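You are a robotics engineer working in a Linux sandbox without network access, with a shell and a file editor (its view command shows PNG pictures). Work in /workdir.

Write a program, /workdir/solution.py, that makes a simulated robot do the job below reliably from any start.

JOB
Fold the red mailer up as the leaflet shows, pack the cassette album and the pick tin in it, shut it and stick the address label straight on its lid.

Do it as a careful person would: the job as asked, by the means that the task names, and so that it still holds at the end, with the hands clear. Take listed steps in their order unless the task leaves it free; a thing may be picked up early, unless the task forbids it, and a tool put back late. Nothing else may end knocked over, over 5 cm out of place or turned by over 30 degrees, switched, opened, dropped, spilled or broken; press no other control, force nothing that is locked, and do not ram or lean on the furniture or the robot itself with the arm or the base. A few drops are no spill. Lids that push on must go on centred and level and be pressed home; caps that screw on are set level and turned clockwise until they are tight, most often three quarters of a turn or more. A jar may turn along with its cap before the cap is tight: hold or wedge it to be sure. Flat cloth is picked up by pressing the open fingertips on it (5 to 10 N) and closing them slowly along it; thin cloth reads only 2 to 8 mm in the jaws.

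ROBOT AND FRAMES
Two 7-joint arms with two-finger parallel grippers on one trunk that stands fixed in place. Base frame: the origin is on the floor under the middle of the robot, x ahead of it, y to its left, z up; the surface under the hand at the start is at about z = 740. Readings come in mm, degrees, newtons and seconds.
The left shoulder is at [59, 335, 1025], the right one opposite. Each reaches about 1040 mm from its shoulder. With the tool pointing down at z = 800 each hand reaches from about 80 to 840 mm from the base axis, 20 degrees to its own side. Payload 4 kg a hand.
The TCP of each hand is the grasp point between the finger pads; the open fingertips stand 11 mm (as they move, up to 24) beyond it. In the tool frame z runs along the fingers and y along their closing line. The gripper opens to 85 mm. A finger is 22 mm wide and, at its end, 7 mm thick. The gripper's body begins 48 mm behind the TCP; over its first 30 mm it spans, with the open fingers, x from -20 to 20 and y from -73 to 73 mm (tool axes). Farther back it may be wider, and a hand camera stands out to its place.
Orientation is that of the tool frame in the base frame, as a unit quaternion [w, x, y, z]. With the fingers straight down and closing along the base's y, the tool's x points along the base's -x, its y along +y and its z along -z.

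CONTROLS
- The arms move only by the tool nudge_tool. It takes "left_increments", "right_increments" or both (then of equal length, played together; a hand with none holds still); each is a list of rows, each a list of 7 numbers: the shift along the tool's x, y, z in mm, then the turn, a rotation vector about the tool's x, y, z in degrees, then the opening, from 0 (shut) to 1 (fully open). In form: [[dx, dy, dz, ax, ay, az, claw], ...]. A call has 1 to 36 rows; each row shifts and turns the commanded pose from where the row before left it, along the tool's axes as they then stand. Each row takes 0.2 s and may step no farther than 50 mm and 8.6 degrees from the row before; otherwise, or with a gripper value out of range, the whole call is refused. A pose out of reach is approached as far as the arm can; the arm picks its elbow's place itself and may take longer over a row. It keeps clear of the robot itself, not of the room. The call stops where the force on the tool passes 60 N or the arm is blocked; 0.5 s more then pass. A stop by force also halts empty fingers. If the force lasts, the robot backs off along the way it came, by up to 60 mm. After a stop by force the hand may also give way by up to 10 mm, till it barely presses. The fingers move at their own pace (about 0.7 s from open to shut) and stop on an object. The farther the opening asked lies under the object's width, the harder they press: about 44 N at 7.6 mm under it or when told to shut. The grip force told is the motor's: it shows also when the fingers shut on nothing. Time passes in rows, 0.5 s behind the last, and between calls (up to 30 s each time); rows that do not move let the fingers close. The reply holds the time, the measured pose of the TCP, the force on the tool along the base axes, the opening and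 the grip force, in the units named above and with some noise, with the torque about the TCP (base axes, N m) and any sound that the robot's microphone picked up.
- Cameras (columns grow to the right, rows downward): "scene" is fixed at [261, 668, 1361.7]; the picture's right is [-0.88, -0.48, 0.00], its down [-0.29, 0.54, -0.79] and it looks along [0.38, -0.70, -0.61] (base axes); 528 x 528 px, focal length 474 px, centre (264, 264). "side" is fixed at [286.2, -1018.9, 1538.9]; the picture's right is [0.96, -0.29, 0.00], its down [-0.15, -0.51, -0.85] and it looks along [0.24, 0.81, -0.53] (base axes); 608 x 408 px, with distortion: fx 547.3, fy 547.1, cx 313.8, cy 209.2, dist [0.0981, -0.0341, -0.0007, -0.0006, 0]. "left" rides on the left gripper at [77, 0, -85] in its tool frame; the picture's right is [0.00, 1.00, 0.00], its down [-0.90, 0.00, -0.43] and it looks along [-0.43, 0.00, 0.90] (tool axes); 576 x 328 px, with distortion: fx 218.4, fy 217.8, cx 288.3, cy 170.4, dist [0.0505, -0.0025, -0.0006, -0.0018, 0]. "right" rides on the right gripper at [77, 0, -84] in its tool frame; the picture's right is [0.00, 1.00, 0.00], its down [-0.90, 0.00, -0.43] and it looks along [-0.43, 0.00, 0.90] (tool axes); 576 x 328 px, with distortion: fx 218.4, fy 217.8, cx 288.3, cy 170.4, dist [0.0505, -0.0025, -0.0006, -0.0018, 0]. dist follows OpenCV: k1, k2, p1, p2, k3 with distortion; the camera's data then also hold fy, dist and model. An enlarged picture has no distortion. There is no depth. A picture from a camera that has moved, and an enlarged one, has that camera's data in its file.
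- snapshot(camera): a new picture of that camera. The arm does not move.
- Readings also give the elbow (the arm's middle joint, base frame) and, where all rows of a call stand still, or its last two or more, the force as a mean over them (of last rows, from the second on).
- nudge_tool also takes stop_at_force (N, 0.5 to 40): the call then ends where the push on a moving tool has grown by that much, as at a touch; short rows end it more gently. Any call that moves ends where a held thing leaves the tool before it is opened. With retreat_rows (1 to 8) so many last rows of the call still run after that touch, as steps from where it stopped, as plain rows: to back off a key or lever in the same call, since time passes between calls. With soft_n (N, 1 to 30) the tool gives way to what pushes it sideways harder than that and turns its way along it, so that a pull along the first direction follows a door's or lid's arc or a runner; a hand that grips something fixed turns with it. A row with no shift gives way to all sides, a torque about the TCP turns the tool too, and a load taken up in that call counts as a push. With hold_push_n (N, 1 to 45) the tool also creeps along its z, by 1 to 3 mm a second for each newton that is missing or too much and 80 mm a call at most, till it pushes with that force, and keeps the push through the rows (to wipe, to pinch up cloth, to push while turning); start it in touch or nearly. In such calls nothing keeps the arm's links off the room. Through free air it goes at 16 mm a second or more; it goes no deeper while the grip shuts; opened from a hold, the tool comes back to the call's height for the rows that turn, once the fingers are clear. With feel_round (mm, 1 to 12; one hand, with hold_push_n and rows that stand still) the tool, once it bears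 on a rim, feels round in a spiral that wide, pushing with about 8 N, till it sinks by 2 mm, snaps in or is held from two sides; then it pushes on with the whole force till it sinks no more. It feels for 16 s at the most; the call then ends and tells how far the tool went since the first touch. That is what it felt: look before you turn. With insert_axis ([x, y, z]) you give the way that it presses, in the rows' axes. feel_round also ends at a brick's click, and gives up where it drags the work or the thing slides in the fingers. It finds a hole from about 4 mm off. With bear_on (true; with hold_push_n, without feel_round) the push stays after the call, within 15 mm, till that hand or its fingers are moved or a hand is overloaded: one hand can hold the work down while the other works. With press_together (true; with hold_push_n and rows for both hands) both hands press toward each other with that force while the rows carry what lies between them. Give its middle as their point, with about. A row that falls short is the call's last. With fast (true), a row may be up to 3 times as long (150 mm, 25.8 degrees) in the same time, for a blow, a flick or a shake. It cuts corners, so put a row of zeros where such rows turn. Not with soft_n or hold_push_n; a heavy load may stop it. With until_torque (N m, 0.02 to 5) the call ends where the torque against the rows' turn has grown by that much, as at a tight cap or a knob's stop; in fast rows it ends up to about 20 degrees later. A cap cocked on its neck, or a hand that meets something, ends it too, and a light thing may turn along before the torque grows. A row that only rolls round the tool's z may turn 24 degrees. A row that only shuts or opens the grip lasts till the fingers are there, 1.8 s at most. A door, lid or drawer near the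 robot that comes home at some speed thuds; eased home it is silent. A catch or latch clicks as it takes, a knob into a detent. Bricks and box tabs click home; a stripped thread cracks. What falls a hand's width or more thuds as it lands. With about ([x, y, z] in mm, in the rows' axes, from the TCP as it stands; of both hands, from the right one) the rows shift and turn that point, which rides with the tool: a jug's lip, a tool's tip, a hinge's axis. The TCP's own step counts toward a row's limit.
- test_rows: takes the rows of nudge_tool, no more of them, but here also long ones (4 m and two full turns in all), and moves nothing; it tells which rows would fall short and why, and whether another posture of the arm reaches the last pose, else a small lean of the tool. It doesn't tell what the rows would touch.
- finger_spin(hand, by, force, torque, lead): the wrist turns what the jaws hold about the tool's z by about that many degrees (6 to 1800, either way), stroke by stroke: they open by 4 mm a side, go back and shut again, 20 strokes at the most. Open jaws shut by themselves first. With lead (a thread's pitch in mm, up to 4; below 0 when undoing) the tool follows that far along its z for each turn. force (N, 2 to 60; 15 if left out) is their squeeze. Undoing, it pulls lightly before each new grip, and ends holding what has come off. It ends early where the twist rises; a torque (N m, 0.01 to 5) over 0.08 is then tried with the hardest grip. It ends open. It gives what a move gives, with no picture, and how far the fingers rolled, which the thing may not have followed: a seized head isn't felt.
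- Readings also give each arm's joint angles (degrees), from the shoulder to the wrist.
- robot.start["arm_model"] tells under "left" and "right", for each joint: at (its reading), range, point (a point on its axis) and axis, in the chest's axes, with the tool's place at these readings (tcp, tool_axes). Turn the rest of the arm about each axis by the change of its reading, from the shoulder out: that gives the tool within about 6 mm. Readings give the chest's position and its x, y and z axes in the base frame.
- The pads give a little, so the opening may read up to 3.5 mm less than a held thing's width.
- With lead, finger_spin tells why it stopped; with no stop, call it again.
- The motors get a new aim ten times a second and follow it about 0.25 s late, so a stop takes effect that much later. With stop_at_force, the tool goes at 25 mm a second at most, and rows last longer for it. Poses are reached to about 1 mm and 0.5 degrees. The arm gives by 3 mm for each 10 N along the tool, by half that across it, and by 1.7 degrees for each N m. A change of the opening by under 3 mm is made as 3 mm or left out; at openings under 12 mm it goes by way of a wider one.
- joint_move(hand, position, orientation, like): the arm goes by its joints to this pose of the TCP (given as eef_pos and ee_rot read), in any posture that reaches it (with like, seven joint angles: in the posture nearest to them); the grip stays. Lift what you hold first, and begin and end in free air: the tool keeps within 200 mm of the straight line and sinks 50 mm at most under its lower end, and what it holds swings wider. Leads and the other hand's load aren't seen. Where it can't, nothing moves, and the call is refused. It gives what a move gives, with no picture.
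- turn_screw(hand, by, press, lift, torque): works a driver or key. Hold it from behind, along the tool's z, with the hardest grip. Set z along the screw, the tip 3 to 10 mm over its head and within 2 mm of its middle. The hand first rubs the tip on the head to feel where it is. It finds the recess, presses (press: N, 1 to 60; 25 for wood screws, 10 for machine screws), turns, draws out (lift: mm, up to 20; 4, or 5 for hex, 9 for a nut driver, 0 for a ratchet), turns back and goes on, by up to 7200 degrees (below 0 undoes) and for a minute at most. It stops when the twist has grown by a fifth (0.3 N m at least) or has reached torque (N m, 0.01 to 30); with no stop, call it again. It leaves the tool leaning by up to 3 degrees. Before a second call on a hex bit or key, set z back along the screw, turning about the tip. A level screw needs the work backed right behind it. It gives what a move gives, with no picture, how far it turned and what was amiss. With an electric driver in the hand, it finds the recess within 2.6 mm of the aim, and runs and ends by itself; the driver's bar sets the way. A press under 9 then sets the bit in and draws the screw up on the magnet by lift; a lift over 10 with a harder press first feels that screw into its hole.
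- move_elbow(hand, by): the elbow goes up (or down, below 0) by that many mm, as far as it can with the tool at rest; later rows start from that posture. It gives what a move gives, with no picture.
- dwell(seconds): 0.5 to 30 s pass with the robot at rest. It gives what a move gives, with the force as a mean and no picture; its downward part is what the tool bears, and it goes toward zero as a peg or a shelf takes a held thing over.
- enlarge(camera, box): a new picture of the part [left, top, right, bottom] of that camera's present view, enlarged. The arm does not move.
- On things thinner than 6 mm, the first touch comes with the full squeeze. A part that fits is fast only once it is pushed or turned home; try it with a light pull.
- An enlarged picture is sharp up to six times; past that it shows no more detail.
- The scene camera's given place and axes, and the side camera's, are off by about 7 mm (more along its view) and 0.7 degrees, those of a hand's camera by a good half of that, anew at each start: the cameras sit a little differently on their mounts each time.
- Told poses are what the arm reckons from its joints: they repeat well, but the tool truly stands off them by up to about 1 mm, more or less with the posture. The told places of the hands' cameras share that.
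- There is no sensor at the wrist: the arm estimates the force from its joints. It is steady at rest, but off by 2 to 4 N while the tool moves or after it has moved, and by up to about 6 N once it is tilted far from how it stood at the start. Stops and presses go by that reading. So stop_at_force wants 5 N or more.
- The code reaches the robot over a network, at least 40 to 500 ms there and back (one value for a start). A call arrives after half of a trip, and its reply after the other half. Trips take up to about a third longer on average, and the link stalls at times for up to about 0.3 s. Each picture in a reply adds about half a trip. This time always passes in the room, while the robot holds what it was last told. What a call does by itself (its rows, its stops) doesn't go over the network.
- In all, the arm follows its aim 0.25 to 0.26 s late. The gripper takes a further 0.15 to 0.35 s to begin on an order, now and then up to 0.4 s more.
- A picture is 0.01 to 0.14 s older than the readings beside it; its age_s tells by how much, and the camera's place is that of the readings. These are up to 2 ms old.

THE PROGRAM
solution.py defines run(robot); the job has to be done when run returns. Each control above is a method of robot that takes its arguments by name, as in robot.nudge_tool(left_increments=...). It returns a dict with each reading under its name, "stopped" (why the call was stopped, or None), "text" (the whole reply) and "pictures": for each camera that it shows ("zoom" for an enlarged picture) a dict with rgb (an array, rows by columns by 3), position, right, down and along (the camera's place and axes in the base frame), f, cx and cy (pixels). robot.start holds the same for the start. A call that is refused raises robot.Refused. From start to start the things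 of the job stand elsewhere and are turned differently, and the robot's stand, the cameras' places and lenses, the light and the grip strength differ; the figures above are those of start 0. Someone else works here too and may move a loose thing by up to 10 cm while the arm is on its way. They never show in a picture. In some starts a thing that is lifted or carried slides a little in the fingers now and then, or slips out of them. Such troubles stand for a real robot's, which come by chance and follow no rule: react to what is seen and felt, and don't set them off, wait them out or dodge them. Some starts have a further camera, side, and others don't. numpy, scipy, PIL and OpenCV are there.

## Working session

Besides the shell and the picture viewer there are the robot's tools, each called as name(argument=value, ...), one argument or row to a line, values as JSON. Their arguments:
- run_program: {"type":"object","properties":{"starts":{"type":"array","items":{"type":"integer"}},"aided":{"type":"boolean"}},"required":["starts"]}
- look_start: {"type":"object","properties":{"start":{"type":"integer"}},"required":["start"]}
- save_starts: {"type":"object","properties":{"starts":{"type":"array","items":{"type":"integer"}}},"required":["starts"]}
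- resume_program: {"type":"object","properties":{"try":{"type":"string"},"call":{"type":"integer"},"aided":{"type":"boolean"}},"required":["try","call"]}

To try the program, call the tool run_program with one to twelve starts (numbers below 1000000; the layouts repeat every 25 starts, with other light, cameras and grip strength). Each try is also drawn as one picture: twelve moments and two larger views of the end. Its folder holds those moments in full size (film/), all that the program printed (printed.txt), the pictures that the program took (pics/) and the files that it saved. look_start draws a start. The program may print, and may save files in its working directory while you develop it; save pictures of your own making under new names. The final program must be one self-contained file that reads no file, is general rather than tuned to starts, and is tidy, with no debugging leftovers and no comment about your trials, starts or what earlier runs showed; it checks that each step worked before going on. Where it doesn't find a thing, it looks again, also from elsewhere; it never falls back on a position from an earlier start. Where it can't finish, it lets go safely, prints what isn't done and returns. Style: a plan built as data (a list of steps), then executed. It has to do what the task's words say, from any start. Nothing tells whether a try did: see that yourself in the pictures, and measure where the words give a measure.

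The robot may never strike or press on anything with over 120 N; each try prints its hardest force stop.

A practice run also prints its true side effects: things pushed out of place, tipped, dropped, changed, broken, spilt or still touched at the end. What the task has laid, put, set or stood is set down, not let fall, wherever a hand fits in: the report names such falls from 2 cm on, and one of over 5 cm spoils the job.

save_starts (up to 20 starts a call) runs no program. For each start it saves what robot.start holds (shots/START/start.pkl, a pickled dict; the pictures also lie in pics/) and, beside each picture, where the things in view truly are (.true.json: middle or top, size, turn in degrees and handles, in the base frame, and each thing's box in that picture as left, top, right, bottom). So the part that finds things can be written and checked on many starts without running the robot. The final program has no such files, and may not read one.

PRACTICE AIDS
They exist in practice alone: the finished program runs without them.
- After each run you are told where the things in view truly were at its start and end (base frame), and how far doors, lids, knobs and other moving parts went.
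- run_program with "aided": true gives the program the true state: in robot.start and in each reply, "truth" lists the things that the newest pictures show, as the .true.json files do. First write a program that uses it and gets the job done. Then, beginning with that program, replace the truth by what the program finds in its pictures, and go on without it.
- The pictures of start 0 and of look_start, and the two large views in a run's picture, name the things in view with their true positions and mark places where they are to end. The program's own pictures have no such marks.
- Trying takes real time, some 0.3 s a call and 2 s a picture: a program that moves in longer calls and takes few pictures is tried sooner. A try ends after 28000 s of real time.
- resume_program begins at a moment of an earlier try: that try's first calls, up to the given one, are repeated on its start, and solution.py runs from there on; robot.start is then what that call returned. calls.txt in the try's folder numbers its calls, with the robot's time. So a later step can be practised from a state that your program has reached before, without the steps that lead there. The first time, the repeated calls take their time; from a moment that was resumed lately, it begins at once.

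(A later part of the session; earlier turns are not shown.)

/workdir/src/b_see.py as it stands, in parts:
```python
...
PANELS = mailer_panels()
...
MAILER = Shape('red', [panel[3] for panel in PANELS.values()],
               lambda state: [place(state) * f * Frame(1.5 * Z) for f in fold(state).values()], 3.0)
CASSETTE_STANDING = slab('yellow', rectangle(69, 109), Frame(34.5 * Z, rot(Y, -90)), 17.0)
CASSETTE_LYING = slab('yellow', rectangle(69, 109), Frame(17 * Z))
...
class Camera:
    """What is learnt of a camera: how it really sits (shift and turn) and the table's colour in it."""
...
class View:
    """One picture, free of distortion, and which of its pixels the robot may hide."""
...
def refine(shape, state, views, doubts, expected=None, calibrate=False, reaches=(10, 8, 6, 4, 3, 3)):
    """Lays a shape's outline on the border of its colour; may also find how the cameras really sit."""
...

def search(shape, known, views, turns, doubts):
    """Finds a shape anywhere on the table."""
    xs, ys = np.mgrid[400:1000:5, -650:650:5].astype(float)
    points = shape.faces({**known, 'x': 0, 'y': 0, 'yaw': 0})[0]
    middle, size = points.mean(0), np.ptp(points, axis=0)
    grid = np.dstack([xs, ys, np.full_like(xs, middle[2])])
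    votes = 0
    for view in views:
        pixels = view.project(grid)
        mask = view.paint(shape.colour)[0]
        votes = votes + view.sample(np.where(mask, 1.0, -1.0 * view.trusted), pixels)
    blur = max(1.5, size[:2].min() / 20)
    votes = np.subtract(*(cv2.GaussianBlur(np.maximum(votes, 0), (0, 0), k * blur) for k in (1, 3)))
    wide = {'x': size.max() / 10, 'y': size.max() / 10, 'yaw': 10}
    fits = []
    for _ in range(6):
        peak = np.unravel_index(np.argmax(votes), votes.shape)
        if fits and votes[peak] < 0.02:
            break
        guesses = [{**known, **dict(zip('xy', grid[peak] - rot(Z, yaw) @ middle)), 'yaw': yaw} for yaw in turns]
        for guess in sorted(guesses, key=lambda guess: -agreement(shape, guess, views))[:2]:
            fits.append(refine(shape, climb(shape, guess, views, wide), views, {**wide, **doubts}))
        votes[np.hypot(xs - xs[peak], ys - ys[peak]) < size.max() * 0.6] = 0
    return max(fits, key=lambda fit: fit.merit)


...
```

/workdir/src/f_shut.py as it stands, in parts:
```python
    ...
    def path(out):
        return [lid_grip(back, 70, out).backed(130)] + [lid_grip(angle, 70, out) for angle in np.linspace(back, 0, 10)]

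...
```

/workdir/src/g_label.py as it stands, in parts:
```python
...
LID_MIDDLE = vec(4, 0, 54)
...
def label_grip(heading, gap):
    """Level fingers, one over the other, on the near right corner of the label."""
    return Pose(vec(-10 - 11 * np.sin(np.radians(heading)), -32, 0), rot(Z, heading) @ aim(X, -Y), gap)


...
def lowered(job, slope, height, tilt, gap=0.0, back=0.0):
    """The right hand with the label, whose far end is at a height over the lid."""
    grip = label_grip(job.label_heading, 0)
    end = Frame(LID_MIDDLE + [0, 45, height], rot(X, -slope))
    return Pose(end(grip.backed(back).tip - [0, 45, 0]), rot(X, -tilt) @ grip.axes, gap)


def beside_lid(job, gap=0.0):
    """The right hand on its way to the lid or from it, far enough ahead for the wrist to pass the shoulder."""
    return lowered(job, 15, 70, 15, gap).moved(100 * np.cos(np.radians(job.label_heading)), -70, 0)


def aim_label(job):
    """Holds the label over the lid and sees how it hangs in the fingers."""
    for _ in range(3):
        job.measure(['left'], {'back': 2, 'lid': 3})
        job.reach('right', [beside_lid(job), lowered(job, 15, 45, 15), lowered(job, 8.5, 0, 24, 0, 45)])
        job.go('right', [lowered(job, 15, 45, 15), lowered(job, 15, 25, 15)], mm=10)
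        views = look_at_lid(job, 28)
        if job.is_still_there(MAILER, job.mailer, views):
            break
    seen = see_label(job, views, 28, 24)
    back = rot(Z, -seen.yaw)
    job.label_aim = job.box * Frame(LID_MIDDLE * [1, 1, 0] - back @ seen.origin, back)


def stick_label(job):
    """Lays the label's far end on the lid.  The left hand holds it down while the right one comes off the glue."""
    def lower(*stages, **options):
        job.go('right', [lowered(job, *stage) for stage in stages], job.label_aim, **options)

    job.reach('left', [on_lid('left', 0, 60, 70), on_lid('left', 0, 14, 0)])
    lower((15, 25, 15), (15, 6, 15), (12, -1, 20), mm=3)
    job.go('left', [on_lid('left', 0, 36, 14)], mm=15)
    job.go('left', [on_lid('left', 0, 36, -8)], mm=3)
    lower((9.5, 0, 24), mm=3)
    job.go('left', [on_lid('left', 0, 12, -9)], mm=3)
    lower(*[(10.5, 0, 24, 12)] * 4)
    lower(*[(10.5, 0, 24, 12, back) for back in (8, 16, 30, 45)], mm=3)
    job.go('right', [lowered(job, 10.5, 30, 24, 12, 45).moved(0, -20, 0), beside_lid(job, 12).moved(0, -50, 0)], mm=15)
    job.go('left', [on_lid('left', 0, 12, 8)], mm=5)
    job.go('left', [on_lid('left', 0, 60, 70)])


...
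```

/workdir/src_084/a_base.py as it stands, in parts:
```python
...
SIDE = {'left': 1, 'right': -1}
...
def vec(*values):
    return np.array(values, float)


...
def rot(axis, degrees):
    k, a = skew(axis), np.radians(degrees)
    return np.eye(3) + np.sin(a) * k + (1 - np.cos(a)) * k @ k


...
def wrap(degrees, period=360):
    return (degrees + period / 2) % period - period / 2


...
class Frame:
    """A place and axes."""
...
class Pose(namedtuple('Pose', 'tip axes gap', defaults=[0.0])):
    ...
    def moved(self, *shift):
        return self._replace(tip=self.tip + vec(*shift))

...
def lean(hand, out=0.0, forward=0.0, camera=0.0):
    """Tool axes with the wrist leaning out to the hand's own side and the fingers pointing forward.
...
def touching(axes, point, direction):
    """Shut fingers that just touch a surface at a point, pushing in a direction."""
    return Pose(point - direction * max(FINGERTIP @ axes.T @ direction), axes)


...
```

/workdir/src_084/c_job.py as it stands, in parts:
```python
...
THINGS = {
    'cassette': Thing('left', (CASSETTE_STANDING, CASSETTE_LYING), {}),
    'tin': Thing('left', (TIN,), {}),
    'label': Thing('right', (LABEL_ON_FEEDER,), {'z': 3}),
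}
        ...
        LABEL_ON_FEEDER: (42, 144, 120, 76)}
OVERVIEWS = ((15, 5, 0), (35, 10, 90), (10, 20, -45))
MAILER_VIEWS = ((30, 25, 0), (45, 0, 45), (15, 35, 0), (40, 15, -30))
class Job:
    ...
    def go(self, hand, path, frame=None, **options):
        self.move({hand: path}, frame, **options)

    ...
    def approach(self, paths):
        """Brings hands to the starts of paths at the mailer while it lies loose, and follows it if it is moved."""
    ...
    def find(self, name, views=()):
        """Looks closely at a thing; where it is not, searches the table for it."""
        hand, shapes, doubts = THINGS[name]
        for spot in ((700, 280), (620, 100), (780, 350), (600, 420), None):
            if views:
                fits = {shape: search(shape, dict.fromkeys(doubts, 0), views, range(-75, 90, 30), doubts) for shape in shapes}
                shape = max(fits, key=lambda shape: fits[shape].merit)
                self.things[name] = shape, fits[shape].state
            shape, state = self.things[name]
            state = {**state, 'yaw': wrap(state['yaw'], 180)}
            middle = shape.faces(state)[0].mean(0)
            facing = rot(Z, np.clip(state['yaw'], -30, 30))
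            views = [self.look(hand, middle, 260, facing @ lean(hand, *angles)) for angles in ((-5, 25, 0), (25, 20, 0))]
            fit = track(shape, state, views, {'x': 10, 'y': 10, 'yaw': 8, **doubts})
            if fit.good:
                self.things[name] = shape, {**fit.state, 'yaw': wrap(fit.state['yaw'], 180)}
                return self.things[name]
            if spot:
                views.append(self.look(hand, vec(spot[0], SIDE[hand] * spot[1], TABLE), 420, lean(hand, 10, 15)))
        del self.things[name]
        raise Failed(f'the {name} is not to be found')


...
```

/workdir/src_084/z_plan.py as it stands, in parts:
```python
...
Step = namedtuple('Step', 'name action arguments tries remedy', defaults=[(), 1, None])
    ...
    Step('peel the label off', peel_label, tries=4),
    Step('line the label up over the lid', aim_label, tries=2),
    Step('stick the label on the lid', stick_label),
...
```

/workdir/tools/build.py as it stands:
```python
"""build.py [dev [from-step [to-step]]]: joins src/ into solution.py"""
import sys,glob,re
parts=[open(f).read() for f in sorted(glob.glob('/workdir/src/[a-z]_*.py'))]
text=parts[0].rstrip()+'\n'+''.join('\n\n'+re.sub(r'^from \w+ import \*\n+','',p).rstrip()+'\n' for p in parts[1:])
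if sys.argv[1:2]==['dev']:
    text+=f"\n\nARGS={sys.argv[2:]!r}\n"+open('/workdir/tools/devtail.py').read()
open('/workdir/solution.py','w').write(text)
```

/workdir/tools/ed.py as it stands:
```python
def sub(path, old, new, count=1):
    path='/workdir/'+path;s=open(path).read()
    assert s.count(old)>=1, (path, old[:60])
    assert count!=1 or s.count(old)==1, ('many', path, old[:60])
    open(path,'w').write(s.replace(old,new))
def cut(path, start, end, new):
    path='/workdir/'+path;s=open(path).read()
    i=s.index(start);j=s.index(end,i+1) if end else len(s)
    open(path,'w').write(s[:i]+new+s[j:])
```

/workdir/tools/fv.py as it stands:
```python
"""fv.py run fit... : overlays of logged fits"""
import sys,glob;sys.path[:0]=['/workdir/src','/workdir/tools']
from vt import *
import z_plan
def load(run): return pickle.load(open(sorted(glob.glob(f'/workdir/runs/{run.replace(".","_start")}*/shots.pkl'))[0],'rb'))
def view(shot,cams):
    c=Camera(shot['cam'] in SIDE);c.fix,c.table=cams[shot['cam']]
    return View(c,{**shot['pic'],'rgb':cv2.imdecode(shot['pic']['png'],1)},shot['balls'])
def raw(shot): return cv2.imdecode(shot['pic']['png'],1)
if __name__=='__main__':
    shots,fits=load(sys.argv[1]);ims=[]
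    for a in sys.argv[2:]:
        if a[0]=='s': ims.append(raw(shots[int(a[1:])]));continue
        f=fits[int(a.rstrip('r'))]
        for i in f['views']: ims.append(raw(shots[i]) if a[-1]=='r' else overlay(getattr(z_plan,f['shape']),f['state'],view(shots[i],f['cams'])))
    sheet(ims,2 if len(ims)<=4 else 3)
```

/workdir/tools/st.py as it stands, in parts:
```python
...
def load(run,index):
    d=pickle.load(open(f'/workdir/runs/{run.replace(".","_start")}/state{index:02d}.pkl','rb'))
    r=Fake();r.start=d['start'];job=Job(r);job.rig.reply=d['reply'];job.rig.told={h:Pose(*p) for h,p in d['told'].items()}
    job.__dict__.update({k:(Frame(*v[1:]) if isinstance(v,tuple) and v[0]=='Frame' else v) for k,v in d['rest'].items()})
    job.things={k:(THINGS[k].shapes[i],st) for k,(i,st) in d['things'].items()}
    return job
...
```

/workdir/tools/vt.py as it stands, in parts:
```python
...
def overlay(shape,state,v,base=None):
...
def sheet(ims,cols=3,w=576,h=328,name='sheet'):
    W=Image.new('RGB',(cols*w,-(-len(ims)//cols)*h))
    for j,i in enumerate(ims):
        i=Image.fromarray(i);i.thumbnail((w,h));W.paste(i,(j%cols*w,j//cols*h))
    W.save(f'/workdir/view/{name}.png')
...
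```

View /workdir/runs/085_start42/film.png

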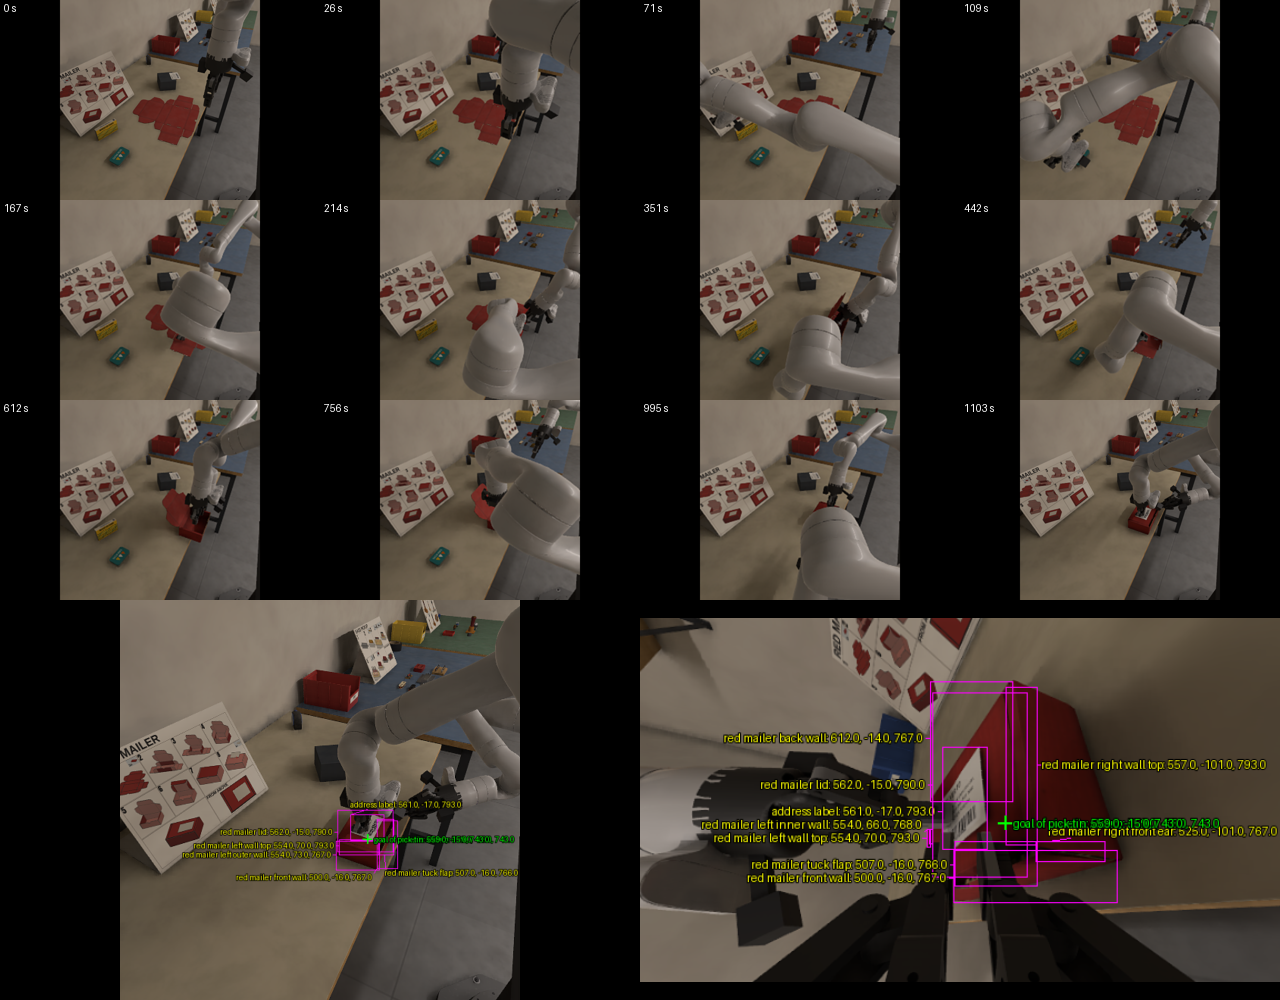

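```bash
cd /workdir; for s in 40 46 35 44; do echo $s; grep -E "stick_label" runs/084_start$s/log.txt | cut -c1-330 | sed -E 's/ (FW|BW|L|TF|LFE|LBE|LW|LO|LR|LI|RFE|RBE|RW|RO|RR|RI)=-?[0-9]+\b//g' | head -8; done; for r in runs/08[24]_start*; do python3 - $r <<'E'
import sys,pickle,glob
sys.path[:0]=['/workdir/src']
from z_plan import *
r=sys.argv[1]
d=pickle.load(open(r+'/state02.pkl','rb'))
print(int(r.split('start')[1])%25, round(d['rest']['edge'][1]), round(np.degrees(d['rest']['edge'][0]),1),end='; ')
E
done
```

```text
40
414 1042s stick_label:1792/lower:1789 r[-14,-26,77] F[-3,0,14] e9 g0.4 T(606,-18,3) label[610, -15, 808] y3 t18  
415 1044s stick_label:1793 l[4,37,70] F[-1,0,0] e1 g0.0 T(606,-18,3) label[610, -15, 808] y3 t18  
416 1046s stick_label:1794 l[4,35,53] F[-2,-1,7] e5 g0.0 T(606,-18,3) label[610, -16, 806] y2 t32  
417 1047s stick_label:1795/lower:1789 r[-14,-27,72] F[-2,3,8] e6 g0.4 T(606,-18,3) label[610, -16, 804] y3 t26  
418 1050s stick_label:1796 l[7,16,53] F[-2,5,10] e7 g0.0 T(606,-19,3) label[611, -17, 804] y3 t26  
419 1051s stick_label:1797/lower:1789 r[-14,-26,76] F[-2,3,12] e9 g10.1 T(606,-19,3) label[610, -17, 806] y2 t34  
420 1055s stick_label:1798/lower:1789 r[-46,-61,74] F[0,0,1] e0 g12.1 T(606,-19,3) label[611, -21, 793] y3 t5  
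421 1056s stick_label:1799/lower:1789 r[-92,-107,122] F[2,-1,-2] e0 g12.1 T(606,-19,3) label[611, -21, 793] y3 t5  
46
403 1062s stick_label:1792/lower:1789 r[-16,-25,77] F[-2,4,15] e9 g0.3 T(603,-22,1) label[608, -19, 808] y1 t18  
404 1064s stick_label:1793 l[4,36,70] F[-1,2,1] e1 g0.0 T(603,-22,2) label[608, -19, 808] y1 t18  
405 1067s stick_label:1794 l[4,35,54] F[-2,1,9] e5 g0.0 T(603,-22,2) label[608, -20, 806] y0 t31  
406 1068s stick_label:1795/lower:1789 r[-16,-27,71] F[-2,3,10] e5 g0.3 T(603,-22,2) label[608, -21, 804] y0 t25  
407 1070s stick_label:1796 l[7,15,53] F[0,6,7] e7 g0.0 T(603,-22,2) label[607, -21, 804] y0 t25  
408 1072s stick_label:1797/lower:1789 r[-16,-25,76] F[-3,5,13] e9 g9.9 T(603,-23,2) label[607, -21, 805] y0 t33  
409 1076s stick_label:1798/lower:1789 r[-47,-60,74] F[-1,0,0] e0 g12.0 T(603,-23,2) label[607, -25, 793] y0 t5  
410 1079s stick_label:1799/lower:1789 r[-89,-101,118] F[0,1,0] e7 g12.0 T(603,-23,2) label[607, -25, 793] y0 t5  
35
413 1029s stick_label:1792/lower:1789 r[-17,-28,75] F[2,-1,12] e6 g0.3 T(558,-9,1) label[563, -8, 807] y0 t15  
414 1031s stick_label:1793 l[4,36,70] F[1,-2,1] e0 g0.0 T(558,-9,1) label[563, -8, 807] y0 t15  
415 1033s stick_label:1794 l[5,35,53] F[0,-4,8] e5 g0.0 T(558,-9,1) label[563, -8, 805] y0 t28  
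416 1034s stick_label:1795/lower:1789 r[-17,-28,70] F[2,2,7] e4 g0.3 T(558,-9,1) label[563, -9, 803] y0 t22  
417 1037s stick_label:1796 l[8,16,53] F[1,3,9] e8 g0.0 T(558,-10,1) label[564, -10, 804] y0 t23  
418 1038s stick_label:1797/lower:1789 r[-17,-27,73] F[2,2,9] e6 g10.7 T(558,-10,1) label[564, -10, 803] y0 t14  
419 1042s stick_label:1798/lower:1789 r[-40,-69,75] F[1,2,-1] e1 g11.9 T(558,-12,1) label[563, -15, 795] y0 t7  
420 1044s stick_label:1799/lower:1789 r[-73,-123,126] F[2,1,-2] e1 g11.9 T(558,-12,1) label[563, -15, 793] y0 t5  
44
424 1021s stick_label:1792/lower:1789 r[-18,-29,71] F[-4,-1,-1] e2 g0.4 T(555,-9,2) label[563, -8, 804] y2 t12  
425 1023s stick_label:1793 l[4,35,70] F[0,2,2] e1 g0.0 T(555,-9,2) label[562, -9, 804] y2 t12  
426 1025s stick_label:1794 l[4,35,53] F[-1,-1,8] e5 g0.0 T(555,-9,2) label[563, -9, 803] y1 t24  
427 1026s stick_label:1795/lower:1789 r[-17,-30,67] F[-1,-2,-4] e1 g0.4 T(555,-9,2) label[563, -9, 802] y2 t17  
428 1028s stick_label:1796 l[7,16,53] F[0,8,9] e8 g0.0 T(556,-10,2) label[562, -10, 802] y1 t17  
429 1030s stick_label:1797/lower:1789 r[-18,-28,71] F[-3,-1,1] e3 g11.1 T(556,-10,2) label[562, -10, 802] y1 t9  
430 1034s stick_label:1798/lower:1789 r[-30,-72,77] F[-4,-2,-2] e1 g11.8 T(556,-11,2) label[562, -13, 793] y1 t5  
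431 1035s stick_label:1799/lower:1789 r[-48,-134,128] F[-2,-1,-3] e1 g11.8 T(556,-11,2) label[562, -13, 793] y1 t5  
0 478 0.1; 1 480 -0.0; 11 480 0.0; 12 480 0.1; 13 479 0.0; 14 480 -0.0; 16 529 -0.0; 20 480 -0.0; 23 530 -0.0; 3 530 -0.0; 5 529 -0.1; 6 531 0.1; 2 479 0.0; 4 481 0.0; 7 479 0.1; 8 480 -0.0; 9 480 0.1; 10 479 0.0; 15 530 -0.1; 17 478 0.0; 18 481 -0.0; 19 480 0.1; 21 529 -0.0; 22 481 0.0; 
```

```bash
cd /workdir; python3 - <<'E'
import sys;sys.path.insert(0,'tools')
from ed import *
sub('src/g_label.py','''    """The right hand with the label, whose far end is at a height over the lid."""
    grip = label_grip(job.label_heading, 0)
    end = Frame(LID_MIDDLE + [0, 45, height], rot(X, -slope))
''','''    """The right hand with the label, whose far end is at a height over the lid."""
    grip = label_grip(job.label_heading, 0)
    knuckle_room = min(6, (75 - job.label_heading) / 3)
    end = Frame(LID_MIDDLE + [0, 45, height + knuckle_room], rot(X, -slope))
''')
sub('src/g_label.py','''def aim_label(job):
''','''def make_room_for_label(job):
    """A hand that has the label from the front needs the box farther from the trunk."""
    short = 630 - job.mailer['x']
    if job.label_heading < 60 and short > 15:
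        spots = ((-80, 100), (-80, 35), (short - 56, 35), (short - 80, 35), (short - 80, 100))
        path = [touching(lean('left', 10, 15), vec(u, 0, z), X) for u, z in spots]
        job.approach({'left': path})
        job.go('left', path[1:2], mm=15)
        job.go('left', path[2:], mm=5)
        job.mailer['x'] += short


def aim_label(job):
''')
sub('src/g_label.py',"""    job.go('right', [lowered(job, 10.5, 30, 24, 12, 45).moved(0, -20, 0), beside_lid(job, 12).moved(0, -50, 0)], mm=15)
""","""    job.go('right', [lowered(job, 10.5, 20, 24, 12, 45), beside_lid(job, 12).moved(0, -50, 0)], mm=15)
""")
sub('src/z_plan.py',"""    Step('line the label up""","""    Step('make room for the hand with the label', make_room_for_label),
    Step('line the label up""")
E
python3 tools/build.py dev from=084.42,084.44,084.40,084.46,084.35
```

```text
(no output)
```

resume_program(
  try="084_start42",
  call=403,
  aided=true,
)

```text
start 42: the program ran to its end; ended at 1186 s after 78 calls; force stops 0; side effects: none; picture: runs/086_start42/film.png
truly, at the start (base frame, mm): red mailer middle [595.0, -31.0, 741.0], turned -84.0 degrees; cassette album middle [859.0, 249.0, 774.0], turned -110.0 degrees; red mailer inside top [599.0, -31.0, 743.0], turned -84.0 degrees; pick tin middle [722.0, 333.0, 750.0], turned -92.0 degrees; address label middle [739.0, -320.0, 816.0], turned -54.0 degrees; red mailer right front ear middle [529.0, -147.0, 741.0], turned to -0.0 degrees (shut 90.0, open 0.0); red mailer right inner wall middle [613.0, -202.0, 741.0], turned to 0.0 degrees (shut 90.0, open 0.0); red mailer right wall top middle [610.0, -173.0, 741.0], turned to 0.0 degrees (shut 90.0, open 0.0); red mailer right outer wall middle [607.0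, -145.0, 741.0], turned to -0.0 degrees (shut 90.0, open 0.0); red mailer left front ear middle [506.0, 68.0, 741.0], turned to -0.0 degrees (shut 90.0, open 0.0); red mailer front wall middle [516.0, -40.0, 741.0], turned to 0.0 degrees (shut 90.0, open 0.0); red mailer left inner wall middle [577.0, 139.0, 741.0], turned to 0.0 degrees (shut 90.0, open 0.0); red mailer left wall top middle [580.0, 111.0, 741.0], turned to 0.0 degrees (shut 90.0, open 0.0); red mailer right back ear middle [684.0, -131.0, 741.0], turned to 0.0 degrees (shut 90.0, open 0.0); red mailer left outer wall middle [583.0, 82.0, 741.0], turned to -0.0 degrees (shut 90.0, open 0.0); label feeder middle [782.0, -289.0, 777.0], turned -54.0 degrees
truly, at the end (base frame, mm): red mailer middle [630.0, -19.0, 741.0], turned -92.0 degrees; address label middle [636.0, -23.0, 792.0], turned -93.0 degrees; red mailer right wall top middle [627.0, -104.0, 793.0], turned to 88.5 degrees (shut 90.0, open 0.0); red mailer right outer wall middle [627.0, -107.0, 767.0], turned to 89.4 degrees (shut 90.0, open 0.0); red mailer right inner wall middle [627.0, -100.0, 768.0], turned to 90.7 degrees (shut 90.0, open 0.0); red mailer left wall top middle [634.0, 67.0, 793.0], turned to 89.2 degrees (shut 90.0, open 0.0); red mailer right lid wing middle [634.0, -92.0, 772.0], turned to 103.3 degrees (shut 90.0, open 0.0); red mailer left front ear middle [602.0, 68.0, 767.0], turned to 89.4 degrees (shut 90.0, open 0.0); red mailer left outer wall middle [634.0, 70.0, 767.0], turned to 89.4 degrees (shut 90.0, open 0.0); red mailer left inner wall middle [634.0, 63.0, 768.0], turned to 90.0 degrees (shut 90.0, open 0.0); red mailer left lid wing middle [640.0, 54.0, 772.0], turned to 103.3 degrees (shut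 90.0, open 0.0); red mailer front wall middle [575.0, -16.0, 767.0], turned to 87.4 degrees (shut 90.0, open 0.0); red mailer tuck flap middle [582.0, -17.0, 766.0], turned to 80.2 degrees (shut 90.0, open 0.0); red mailer lid middle [637.0, -19.0, 790.0], turned to 98.2 degrees (shut 90.0, open 0.0); label feeder middle [782.0, -289.0, 777.0], turned -54.0 degrees
truly, parts that move: red mailer right front ear turns from 90 (shut) to 0 (open) degrees: -0 at the start, -0 to 89.8 on the way, 89.4 at the end; red mailer right inner wall turns from 90 (shut) to 0 (open) degrees: 0 at the start, 0 to 90.7 on the way, 90.7 at the end; red mailer right wall top turns from 90 (shut) to 0 (open) degrees: 0 at the start, 0 to 88.5 on the way, 88.5 at the end; red mailer right outer wall turns from 90 (shut) to 0 (open) degrees: -0 at the start, -0 to 90.3 on the way, 89.4 at the end; red mailer left front ear turns from 90 (shut) to 0 (open) degrees: -0 at the start, -0 to 89.4 on the way, 89.4 at the end; red mailer front wall turns from 90 (shut) to 0 (open) degrees: 0 at the start, 0 to 87.4 on the way, 87.4 at the end; red mailer left inner wall turns from 90 (shut) to 0 (open) degrees: 0 at the start, 0 to 90 on the way, 90 at the end; red mailer left wall top turns from 90 (shut) to 0 (open) degrees: 0 at the start, 0 to 89.2 on the way, 89.2 at the end
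all done 1186s real 352s
```

```bash
cd /workdir; cat > tools/lq.sh <<'E'
#!/bin/bash
cut -c1-330 runs/${1/./_start}/log.txt | sed -E 's/ (FW|BW|L|TF|LFE|LBE|LW|LO|LR|LI|RFE|RBE|RW|RO|RR|RI)=-?[0-9]+ / /g; s/ (FW|BW|L|TF|LFE|LBE|LW|LO|LR|LI|RFE|RBE|RW|RO|RR|RI)=-?[0-9]+ / /g' | awk -v a=${2:-0} -v b=${3:-9999} '$1>=a && $1<=b'
E
chmod +x tools/lq.sh; tools/lq.sh 086.42 418
```

```text
418 1062s peel_label:1743 r[159,-308,190] F[1,-1,-3] e0 g0.4 T(555,-13,1) TF=83 LR=89 RR=88 label[716, -290, 910] y38 t35  
419 1063s == 24 make room for the hand with the label
421 1064s   FIT2 make_room_for_label:1786 MAILER x=554.5(-0.5) y=-14.4(-1.4) yaw=0.7(-0.3) m=0.96 n=136 0.1s
422 1066s make_room_for_label:1787 l[-91,0,35] F[-1,2,0] e1 g0.0 T(555,-13,1) TF=83 LI=90 RI=91 label[716, -290, 910] y38 t36  
424 1075s make_room_for_label:1788 l[-16,-1,101] F[-1,2,0] e1 g0.0 T(630,-15,-2) TF=84 LI=90 RI=91 label[716, -290, 910] y38 t36  
425 1076s == 25 line the label up over the lid
429 1080s   FIT3 aim_label:1795 MAILER x=630.5(+0.5) y=-16.7(-1.7) yaw=-1.7(+0.3) BW=84.2(+0.0) L=112.5(+18.3) m=0.90 n=429 0.1s
431 1087s aim_label:1797 r[-12,-30,104] F[1,-2,-2] e1 g0.4 T(630,-15,-2) TF=84 LI=90 RR=88 label[636, -18, 830] y0 t25  
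435 1091s   FIT4 aim_label:1799 MAILER x=630.7(+0.7) y=-16.4(-1.4) yaw=-2.1(-0.1) m=0.75 n=382 0.1s
435 1091s   FIT5 aim_label:1801 LABEL x=636.1 y=-18.1 yaw=-0.8 z=90.1 slope=21.4 m=0.85 n=126 label[636, -17, 831] y-1 t24 0.0s
436 1092s == 26 stick the label on the lid
438 1097s stick_label:1812/lower:1809 r[-15,-29,76] F[2,0,1] e1 g0.4 T(630,-15,-2) TF=84 LR=89 RR=88 label[635, -15, 808] y-3 t16  
439 1099s stick_label:1813 l[4,35,71] F[0,-1,-1] e1 g0.0 T(630,-15,-2) TF=84 LR=89 RR=88 label[635, -15, 808] y-3 t16  
440 1101s stick_label:1814 l[4,34,53] F[-2,0,6] e5 g0.0 T(630,-15,-2) TF=80 LR=89 RR=88 label[635, -16, 806] y-3 t30  
441 1102s stick_label:1815/lower:1809 r[-14,-29,72] F[1,1,0] e1 g0.4 T(630,-15,-2) TF=80 LR=89 RR=88 label[635, -16, 805] y-3 t29  
442 1104s stick_label:1816 l[7,16,53] F[0,7,7] e7 g0.0 T(631,-17,-2) TF=80 LR=89 RR=88 label[636, -18, 805] y-4 t31  
443 1106s stick_label:1817/lower:1809 r[-16,-28,75] F[0,0,3] e2 g11.6 T(631,-17,-2) TF=80 LR=89 RR=88 label[636, -19, 804] y-3 t20  
444 1110s stick_label:1818/lower:1809 r[-51,-55,79] F[1,0,0] e0 g12.0 T(631,-18,-2) TF=80 LR=89 RR=88 label[636, -22, 793] y-3 t5  
445 1113s stick_label:1819 r[67,-149,150] F[1,0,0] e1 g12.0 T(631,-18,-2) TF=80 LR=89 RR=88 label[636, -22, 793] y-3 t5  
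446 1115s stick_label:1820 l[4,11,64] F[-1,0,-1] e1 g0.0 T(630,-19,-2) TF=80 LR=89 RR=88 label[635, -23, 792] y-2 t2  
447 1116s stick_label:1821 l[4,60,127] F[0,-1,0] e1 g0.0 T(630,-19,-2) TF=80 LR=89 RR=88 label[635, -23, 792] y-2 t2  
448 1117s == 27 smooth the label down
452 1121s   FIT6 smooth_label:1826 MAILER x=630.8(+0.8) y=-19.7(-0.7) yaw=-2.0(+0.0) BW=84.1(-0.1) L=113.2(+14.9) m=0.91 n=433 0.1s
454 1132s swing right [-65, 61, -108, 96, 28, 76, 140] 
458 1137s   FIT7 smooth_label:1828 MAILER x=629.1(-0.9) y=-19.2(-0.2) yaw=-2.0(-0.0) m=0.60 n=448 0.1s
459 1139s smooth_label:1829 r[-1,-83,67] F[-1,-1,-1] e1 g0.0 T(630,-19,-2) TF=80 LR=89 RO=89 label[635, -23, 792] y-2 t2  
460 1141s smooth_label:1830 r[0,-82,55] F[1,1,6] e5 g0.0 T(630,-19,-2) TF=80 LR=89 RO=89 label[635, -23, 792] y-2 t2  
461 1143s smooth_label:1832 l[3,39,65] F[2,1,0] e1 g0.0 T(630,-19,-2) TF=80 LR=89 RO=89 label[635, -23, 792] y-2 t2  
462 1149s smooth_label:1833 l[4,-42,65] F[0,2,-1] e0 g0.0 T(630,-19,-2) TF=80 LI=90 RR=88 label[636, -23, 792] y-3 t2  
463 1151s smooth_label:1832 l[-16,39,65] F[1,0,-1] e1 g0.0 T(630,-19,-2) LFE=89 LI=90 RR=88 label[636, -23, 792] y-3 t2  
464 1157s smooth_label:1833 l[-16,-42,65] F[1,1,-1] e0 g0.0 T(630,-19,-2) TF=80 LI=90 RR=88 label[636, -23, 792] y-3 t2  
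465 1159s smooth_label:1832 l[24,39,64] F[1,1,0] e1 g0.0 T(630,-19,-2) LFE=89 LI=90 RR=88 label[636, -23, 792] y-3 t2  
466 1166s smooth_label:1833 l[23,-42,65] F[0,-1,-3] e1 g0.0 T(630,-19,-2) TF=80 LI=90 RR=88 label[636, -23, 792] y-3 t2  
467 1167s smooth_label:1834 l[4,40,126] F[0,0,-1] e0 g0.0 T(630,-19,-2) TF=80 LI=90 RR=88 label[636, -23, 792] y-3 t2  
468 1168s smooth_label:1835 r[-1,-82,67] F[2,0,-2] e1 g0.0 T(630,-19,-2) TF=80 LI=90 RR=88 label[636, -23, 792] y-3 t2  
469 1170s smooth_label:1836 r[-2,-146,135] F[0,1,-1] e1 g0.0 T(630,-19,-2) TF=80 LR=89 RR=88 label[636, -23, 792] y-3 t2  
473 1174s   FIT8 smooth_label:1837 MAILER x=630.9(+0.9) y=-17.9(+1.1) yaw=-2.4(-0.4) BW=84.6(+0.5) L=113.9(+15.7) m=0.96 n=409 0.1s
477 1179s   FIT9 smooth_label:1838 LABEL x=635.3 y=-22.6 yaw=-2.8 z=52.9 slope=-0.4 m=0.98 n=148 label[636, -23, 792] y-3 t2 0.0s
478 1180s == 28 take the hands away
481 1186s END all done T(630,-19,-2) LFE=89 LI=90 RR=88 cassette(old)[542, -17, 751] y1 t90 tin(old)[548, -25, 770] y1 t0 label[636, -23, 792] y-3 t2
```

```bash
cd /workdir; python3 - <<'E'
import sys;sys.path.insert(0,'tools')
from ed import *
sub('src/g_label.py',"""    job.label_aim = job.box * Frame(LID_MIDDLE * [1, 1, 0] - back @ seen.origin, back)
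""","""    foreshortening = 3 * Y
    job.label_aim = job.box * Frame(LID_MIDDLE * [1, 1, 0] + foreshortening - back @ seen.origin, back)
""")
E
cat > /tmp/t4.py <<'E'
import sys,glob;sys.path[:0]=['/workdir/src','/workdir/tools']
from fv import *
from multiprocessing import Pool
def one(r):
    shots,fits=pickle.load(open(r+'/shots.pkl','rb'))
    cams={k:Camera(k in SIDE) for k in ('scene','left','right')}
    def V(s): return View(cams[s['cam']],{**s['pic'],'rgb':cv2.imdecode(s['pic']['png'],1)},s['balls'])
    views=[V(s) for s in shots[:4] if s['cam']!='side']
    st=search(MAILER,dict.fromkeys(PANELS,0.0),views,range(-60,61,15),{}).state
    T=shots[10]['T'];m=T['red mailer']
    line=f"{r[5:]:12s} rough {st['x']-m['centre'][0]:+.0f},{st['y']-m['centre'][1]:+.0f},{st['yaw']-m['yaw']-90:+.0f}"
    views+=[V(s) for s in shots[4:10]]
    st=refine(MAILER,st,views,{'x':20,'y':20,'yaw':5},calibrate=True,reaches=(12,8,6,4,3,3,2,2)).state
    line+=f" fine {st['x']-m['centre'][0]:+.1f},{st['y']-m['centre'][1]:+.1f},{st['yaw']-m['yaw']-90:+.1f}"
    for name,tn in (('cassette','cassette album'),('tin','pick tin'),('label','address label')):
        hand,shapes,doubts=THINGS[name]
        fs={sh:search(sh,dict.fromkeys(doubts,0),views,range(-75,90,30),doubts) for sh in shapes}
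        sh=max(fs,key=lambda k:fs[k].merit);s=fs[sh].state;t=T[tn]
        line+=f" | {name}{shapes.index(sh)} {s['x']-t['centre'][0]:+.0f},{s['y']-t['centre'][1]:+.0f},{wrap(s['yaw']-t['yaw']-90,180):+.0f} m{fs[sh].match:.1f}"
    return line
if __name__=='__main__':
    for l in Pool(4).map(one,sorted(glob.glob('runs/08[24]_start*'))): print(l)
E
python3 /tmp/t4.py; ls -d shots/* | wc -l; for d in shots/*; do ls $d/pics | grep -q side || echo "no side: $d"; done
```

```text
25multiprocessing.pool.RemoteTraceback: 
"""
Traceback (most recent call last):
  File "/tmp/t4.py", line 16, in one
    hand,shapes,doubts=THINGS[name]
                       ^^^^^^
NameError: name 'THINGS' is not defined
"""

The above exception was the direct cause of the following exception:

Traceback (most recent call last):
  File "/tmp/t4.py", line 22, in <module>
    for l in Pool(4).map(one,sorted(glob.glob('runs/08[24]_start*'))): print(l)
             ~~~~~~~~~~~^^^^^^^^^^^^^^^^^^^^^^^^^^^^^^^^^^^^^^^^^^^^^
NameError: name 'THINGS' is not defined
```

```bash
cd /workdir; sed -i 's/^from fv import \*/from fv import *\nfrom z_plan import */' /tmp/t4.py; python3 /tmp/t4.py
```

```text
082_start0   rough +2,-3,-0 fine -1.5,-0.6,-0.1 | cassette0 -1,-2,-0 m0.7 | tin0 -1,-2,+1 m1.0 | label0 -1,+1,+0 m1.0
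082_start1   rough +3,+3,+1 fine -0.4,+0.4,-0.2 | cassette1 +273,-1026,-80 m0.6 | tin0 -0,-1,+1 m1.0 | label0 +1,+2,-0 m1.0
082_start11  rough +0,+2,-0 fine +0.6,-0.2,-0.2 | cassette0 +0,-1,+1 m0.9 | tin0 -2,-1,-0 m1.0 | label0 +0,+0,+0 m1.0
082_start12  rough +6,-4,-1 fine -0.7,-0.3,-0.1 | cassette0 -0,-1,-0 m0.7 | tin0 +0,-2,-0 m1.0 | label0 -0,+1,+0 m1.0
082_start13  rough -0,+2,+0 fine -0.2,+0.3,+0.0 | cassette0 -1,-1,-0 m0.8 | tin0 -1,-2,+0 m1.0 | label0 -0,+1,-0 m1.0
082_start14  rough -4,+1,+1 fine +0.5,+0.2,+0.5 | cassette0 +1,-0,+0 m1.0 | tin0 +1,-2,+0 m0.9 | label0 -0,+2,+0 m1.0
082_start16  rough +6,+2,+1 fine -0.8,+0.2,+0.4 | cassette0 +1,-0,-0 m0.8 | tin0 -1,-1,-0 m1.0 | label0 -0,+2,+0 m1.0
082_start20  rough +6,+0,-0 fine +0.2,-0.0,-0.0 | cassette0 +1,-1,-1 m0.7 | tin0 +0,-3,+0 m0.9 | label0 +0,+2,+0 m1.0
082_start23  rough +4,-1,-0 fine +0.4,+0.2,+0.1 | cassette0 +0,-1,-0 m0.9 | tin0 -0,-1,-0 m1.0 | label0 +1,+2,-0 m1.0
082_start3   rough +2,-3,+0 fine +0.3,+0.2,+0.1 | cassette0 +0,-1,-1 m0.8 | tin0 -0,-2,-0 m1.0 | label0 +1,+3,+0 m1.0
082_start5   rough -4,+3,+0 fine -0.5,+0.9,-0.1 | cassette0 +0,+0,+0 m0.9 | tin0 -1,-1,+0 m0.9 | label0 -1,+2,-0 m1.0
082_start6   rough +2,+0,+0 fine +1.4,-0.2,+0.3 | cassette0 +2,-0,+0 m0.9 | tin0 +1,-1,-1 m1.0 | label0 +0,+2,+0 m1.0
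084_start27  rough +1,+5,+0 fine -0.0,+0.1,+0.2 | cassette0 -0,-1,+0 m1.0 | tin0 +0,-0,+0 m1.0 | label0 -0,+1,+0 m1.0
084_start29  rough +0,-0,-0 fine +1.7,-0.5,-0.0 | cassette0 +1,-2,+0 m1.0 | tin0 +1,-2,-0 m1.0 | label0 +1,+1,+0 m1.0
084_start32  rough -1,-2,+1 fine -0.5,-0.8,+0.3 | cassette0 +0,-2,-0 m0.9 | tin0 +0,-2,-0 m0.9 | label0 -1,+1,+0 m1.0
084_start33  rough -2,+3,+0 fine +1.3,+0.8,-0.1 | cassette0 +1,+0,-0 m0.9 | tin0 -1,+0,-0 m1.0 | label0 +2,+2,-0 m1.0
084_start34  rough -2,+2,+1 fine +1.0,-0.1,+0.3 | cassette0 +2,-1,-0 m0.9 | tin0 +1,-1,-0 m1.0 | label0 -0,+1,-0 m1.0
084_start35  rough +3,-1,-0 fine -0.4,+0.0,+0.0 | cassette0 +1,-1,-0 m0.9 | tin0 -2,-1,-0 m1.0 | label0 -1,+1,+1 m1.0
084_start40  rough -9,+5,+1 fine -0.0,+0.7,+0.5 | cassette0 +0,+0,-1 m1.0 | tin0 -2,-2,-1 m1.0 | label0 -1,+2,+0 m1.0
084_start42  rough +2,+3,-0 fine -0.2,+0.1,+0.1 | cassette0 -1,-1,+0 m1.0 | tin0 -2,-1,-1 m1.0 | label0 -1,+2,+0 m1.0
084_start43  rough +4,-16,+0 fine +0.4,-0.3,+0.3 | cassette0 +0,-1,-1 m0.8 | tin0 +1,-4,-0 m1.0 | label0 +2,+1,-1 m0.9
084_start44  rough +2,-1,-1 fine -0.0,+0.0,-0.4 | cassette0 +1,-2,-0 m1.0 | tin0 -1,-2,-1 m1.0 | label0 -2,+1,+0 m0.9
084_start46  rough +2,-4,-1 fine +0.4,+1.2,-0.4 | cassette0 -0,+0,+0 m1.0 | tin0 -1,-0,+0 m1.0 | label0 +1,+3,+0 m1.0
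084_start47  rough +7,+2,-0 fine +1.5,+0.6,-0.1 | cassette0 +1,-0,+0 m0.9 | tin0 -0,-1,+0 m0.8 | label0 +1,+1,-0 m1.0
```

```bash
cd /workdir; cat > /tmp/t5.py <<'E'
import sys,glob;sys.path[:0]=['/workdir/src','/workdir/tools']
from fv import *
from z_plan import *
import b_see
r=sys.argv[1]
shots,fits=load(r)
cams={k:Camera(k in SIDE) for k in ('scene','left','right')}
def V(s): return View(cams[s['cam']],{**s['pic'],'rgb':cv2.imdecode(s['pic']['png'],1)},s['balls'])
views=[V(s) for s in shots[:10] if s['cam']!='side']
st=search(MAILER,dict.fromkeys(PANELS,0.0),views[:3],range(-60,61,15),{}).state
st=refine(MAILER,st,views,{'x':20,'y':20,'yaw':5},calibrate=True,reaches=(12,8,6,4,3,3,2,2)).state
t=shots[10]['T']['cassette album'];print(t['centre'],t['yaw']+90)
r0=b_see.refine
def spy(*a,**k):
    f=r0(*a,**k);print({k:round(v) for k,v in f.state.items()},round(f.match,2),f.count,round(f.merit));return f
b_see.refine=spy
for sh in (CASSETTE_STANDING,CASSETTE_LYING): print('--');search(sh,{},views,range(-75,90,30),{})
s=dict(x=t['centre'][0],y=t['centre'][1],yaw=t['yaw']+90)
sheet([overlay(CASSETTE_STANDING,s,v) for v in views],3)
E
python3 /tmp/t5.py 082.1
```

```text
[701.0, 368.0, 774.0] -17.0
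--
{'x': 935, 'y': -618, 'yaw': 25} 0.0 0 0
{'x': 937, 'y': -615, 'yaw': 28} 0.0 0 0
{'x': 831, 'y': -621, 'yaw': 26} 0.0 55 0
{'x': 783, 'y': -643, 'yaw': 50} 0.12 103 0
{'x': 858, 'y': -611, 'yaw': 19} 0.02 41 0
{'x': 876, 'y': -610, 'yaw': 25} 0.0 0 0
{'x': 439, 'y': -631, 'yaw': 9} 0.07 40 0
{'x': 454, 'y': -642, 'yaw': -5} 0.0 13 0
{'x': 669, 'y': -632, 'yaw': 37} 0.04 119 0
{'x': 669, 'y': -632, 'yaw': 37} 0.04 119 0
--
{'x': 842, 'y': -653, 'yaw': -74} 0.42 169 13
{'x': 850, 'y': -653, 'yaw': -76} 0.41 167 11
{'x': 902, 'y': -654, 'yaw': 73} 0.49 162 20
{'x': 922, 'y': -653, 'yaw': -76} 0.48 185 20
{'x': 974, 'y': -658, 'yaw': 83} 0.56 200 34
{'x': 967, 'y': -654, 'yaw': -77} 0.47 203 21
{'x': 470, 'y': -656, 'yaw': 82} 0.53 68 10
{'x': 483, 'y': -654, 'yaw': 75} 0.45 86 8
{'x': 802, 'y': -655, 'yaw': -78} 0.42 174 13
{'x': 800, 'y': -656, 'yaw': -72} 0.38 177 10
{'x': 523, 'y': 405, 'yaw': -50} 0.0 320 0
{'x': 521, 'y': 349, 'yaw': 51} 0.07 366 0
```

View /workdir/view/sheet.png

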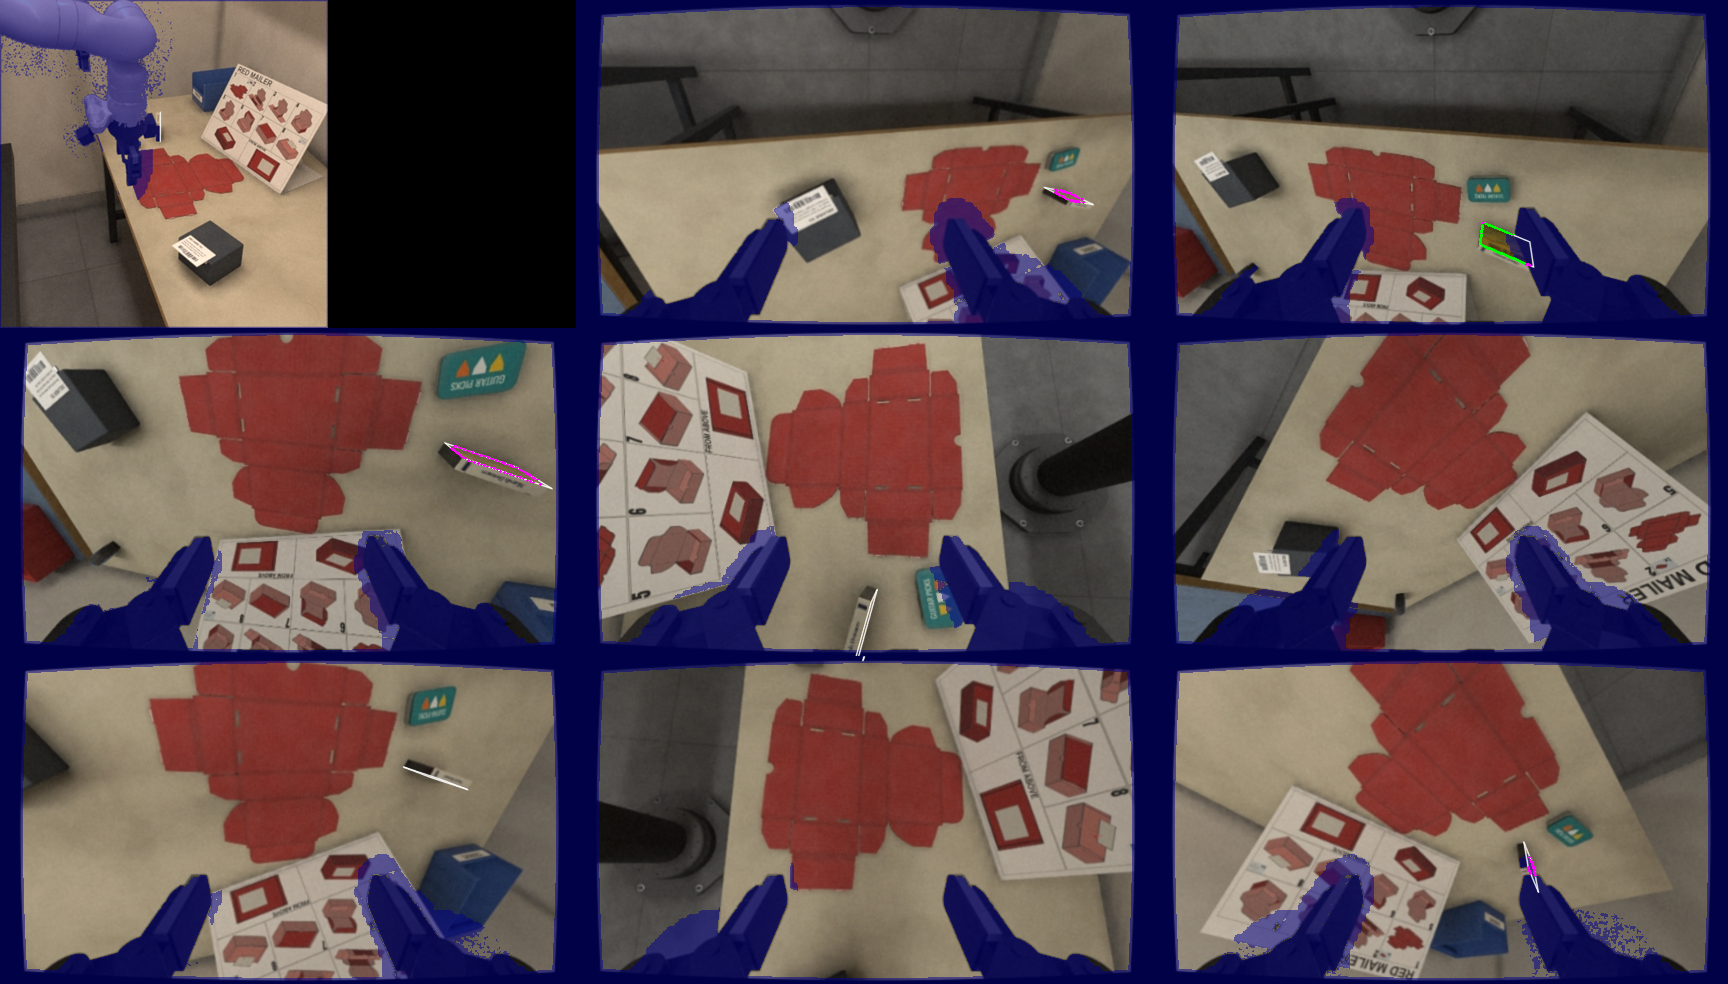

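```bash
cd /workdir; python3 - <<'E'
import sys;sys.path.insert(0,'tools')
from ed import *
sub('src/b_see.py','''def search(shape, known, views, turns, doubts):
    """Finds a shape anywhere on the table."""
    xs, ys = np.mgrid[400:1000:5, -650:650:5].astype(float)
''','''def search(shape, known, views, turns, doubts, span=(-550, 550)):
    """Finds a shape anywhere on the table, within a span of y."""
    xs, ys = np.mgrid[400:1000:5, span[0]:span[1]:5].astype(float)
''')
sub('src/c_job.py',"""                fits = {shape: search(shape, dict.fromkeys(doubts, 0), views, range(-75, 90, 30), doubts) for shape in shapes}
""","""                fits = {shape: search(shape, dict.fromkeys(doubts, 0), views, range(-75, 90, 30), doubts, REACH[hand])
                        for shape in shapes}
""")
sub('src/c_job.py',"""OVERVIEWS = (""","""REACH = {'left': (-150, 550), 'right': (-550, 150)}
OVERVIEWS = (""")
E
sed -i 's/range(-75,90,30),doubts)/range(-75,90,30),doubts,REACH[hand])/' /tmp/t4.py; python3 /tmp/t4.py | grep -E "start(1|43|0) "; for r in runs/08[24]_start*; do echo -n "$(grep -c 'FIT.*survey' $r/log.txt) "; done; grep -h "FIT.*survey" runs/08[24]_start*/log.txt | grep -E "m=0\.[0-8]" | cut -c1-160
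```

```text
082_start0   rough +2,-3,-0 fine -1.5,-0.6,-0.1 | cassette0 -1,-2,-0 m0.7 | tin0 -1,-2,+1 m1.0 | label0 -1,+1,+0 m1.0
082_start1   rough +3,+3,+1 fine -0.4,+0.4,-0.2 | cassette1 -180,-19,+68 m0.1 | tin0 -0,-1,+1 m1.0 | label0 +1,+2,-0 m1.0
084_start43  rough +4,-16,+0 fine +0.4,-0.3,+0.3 | cassette0 +0,-1,-1 m0.8 | tin0 +1,-4,-0 m1.0 | label0 +2,+1,-1 m0.9
3 4 3 3 3 3 3 3 3 3 3 3 3 3 3 3 3 3 3 3 3 3 3 3 37 91s   FIT0 survey:997 CASSETTE_LYING x=916.6 y=-658.2 yaw=89.0 m=0.39 n=75 cassette[701, 368, 774] y-17 t0 0.0s
```

```bash
cd /workdir; python3 tools/build.py dev letgo=1; python3 -m pyflakes solution.py 2>&1 | head
```

```text
python3.13: No module named pyflakes
```

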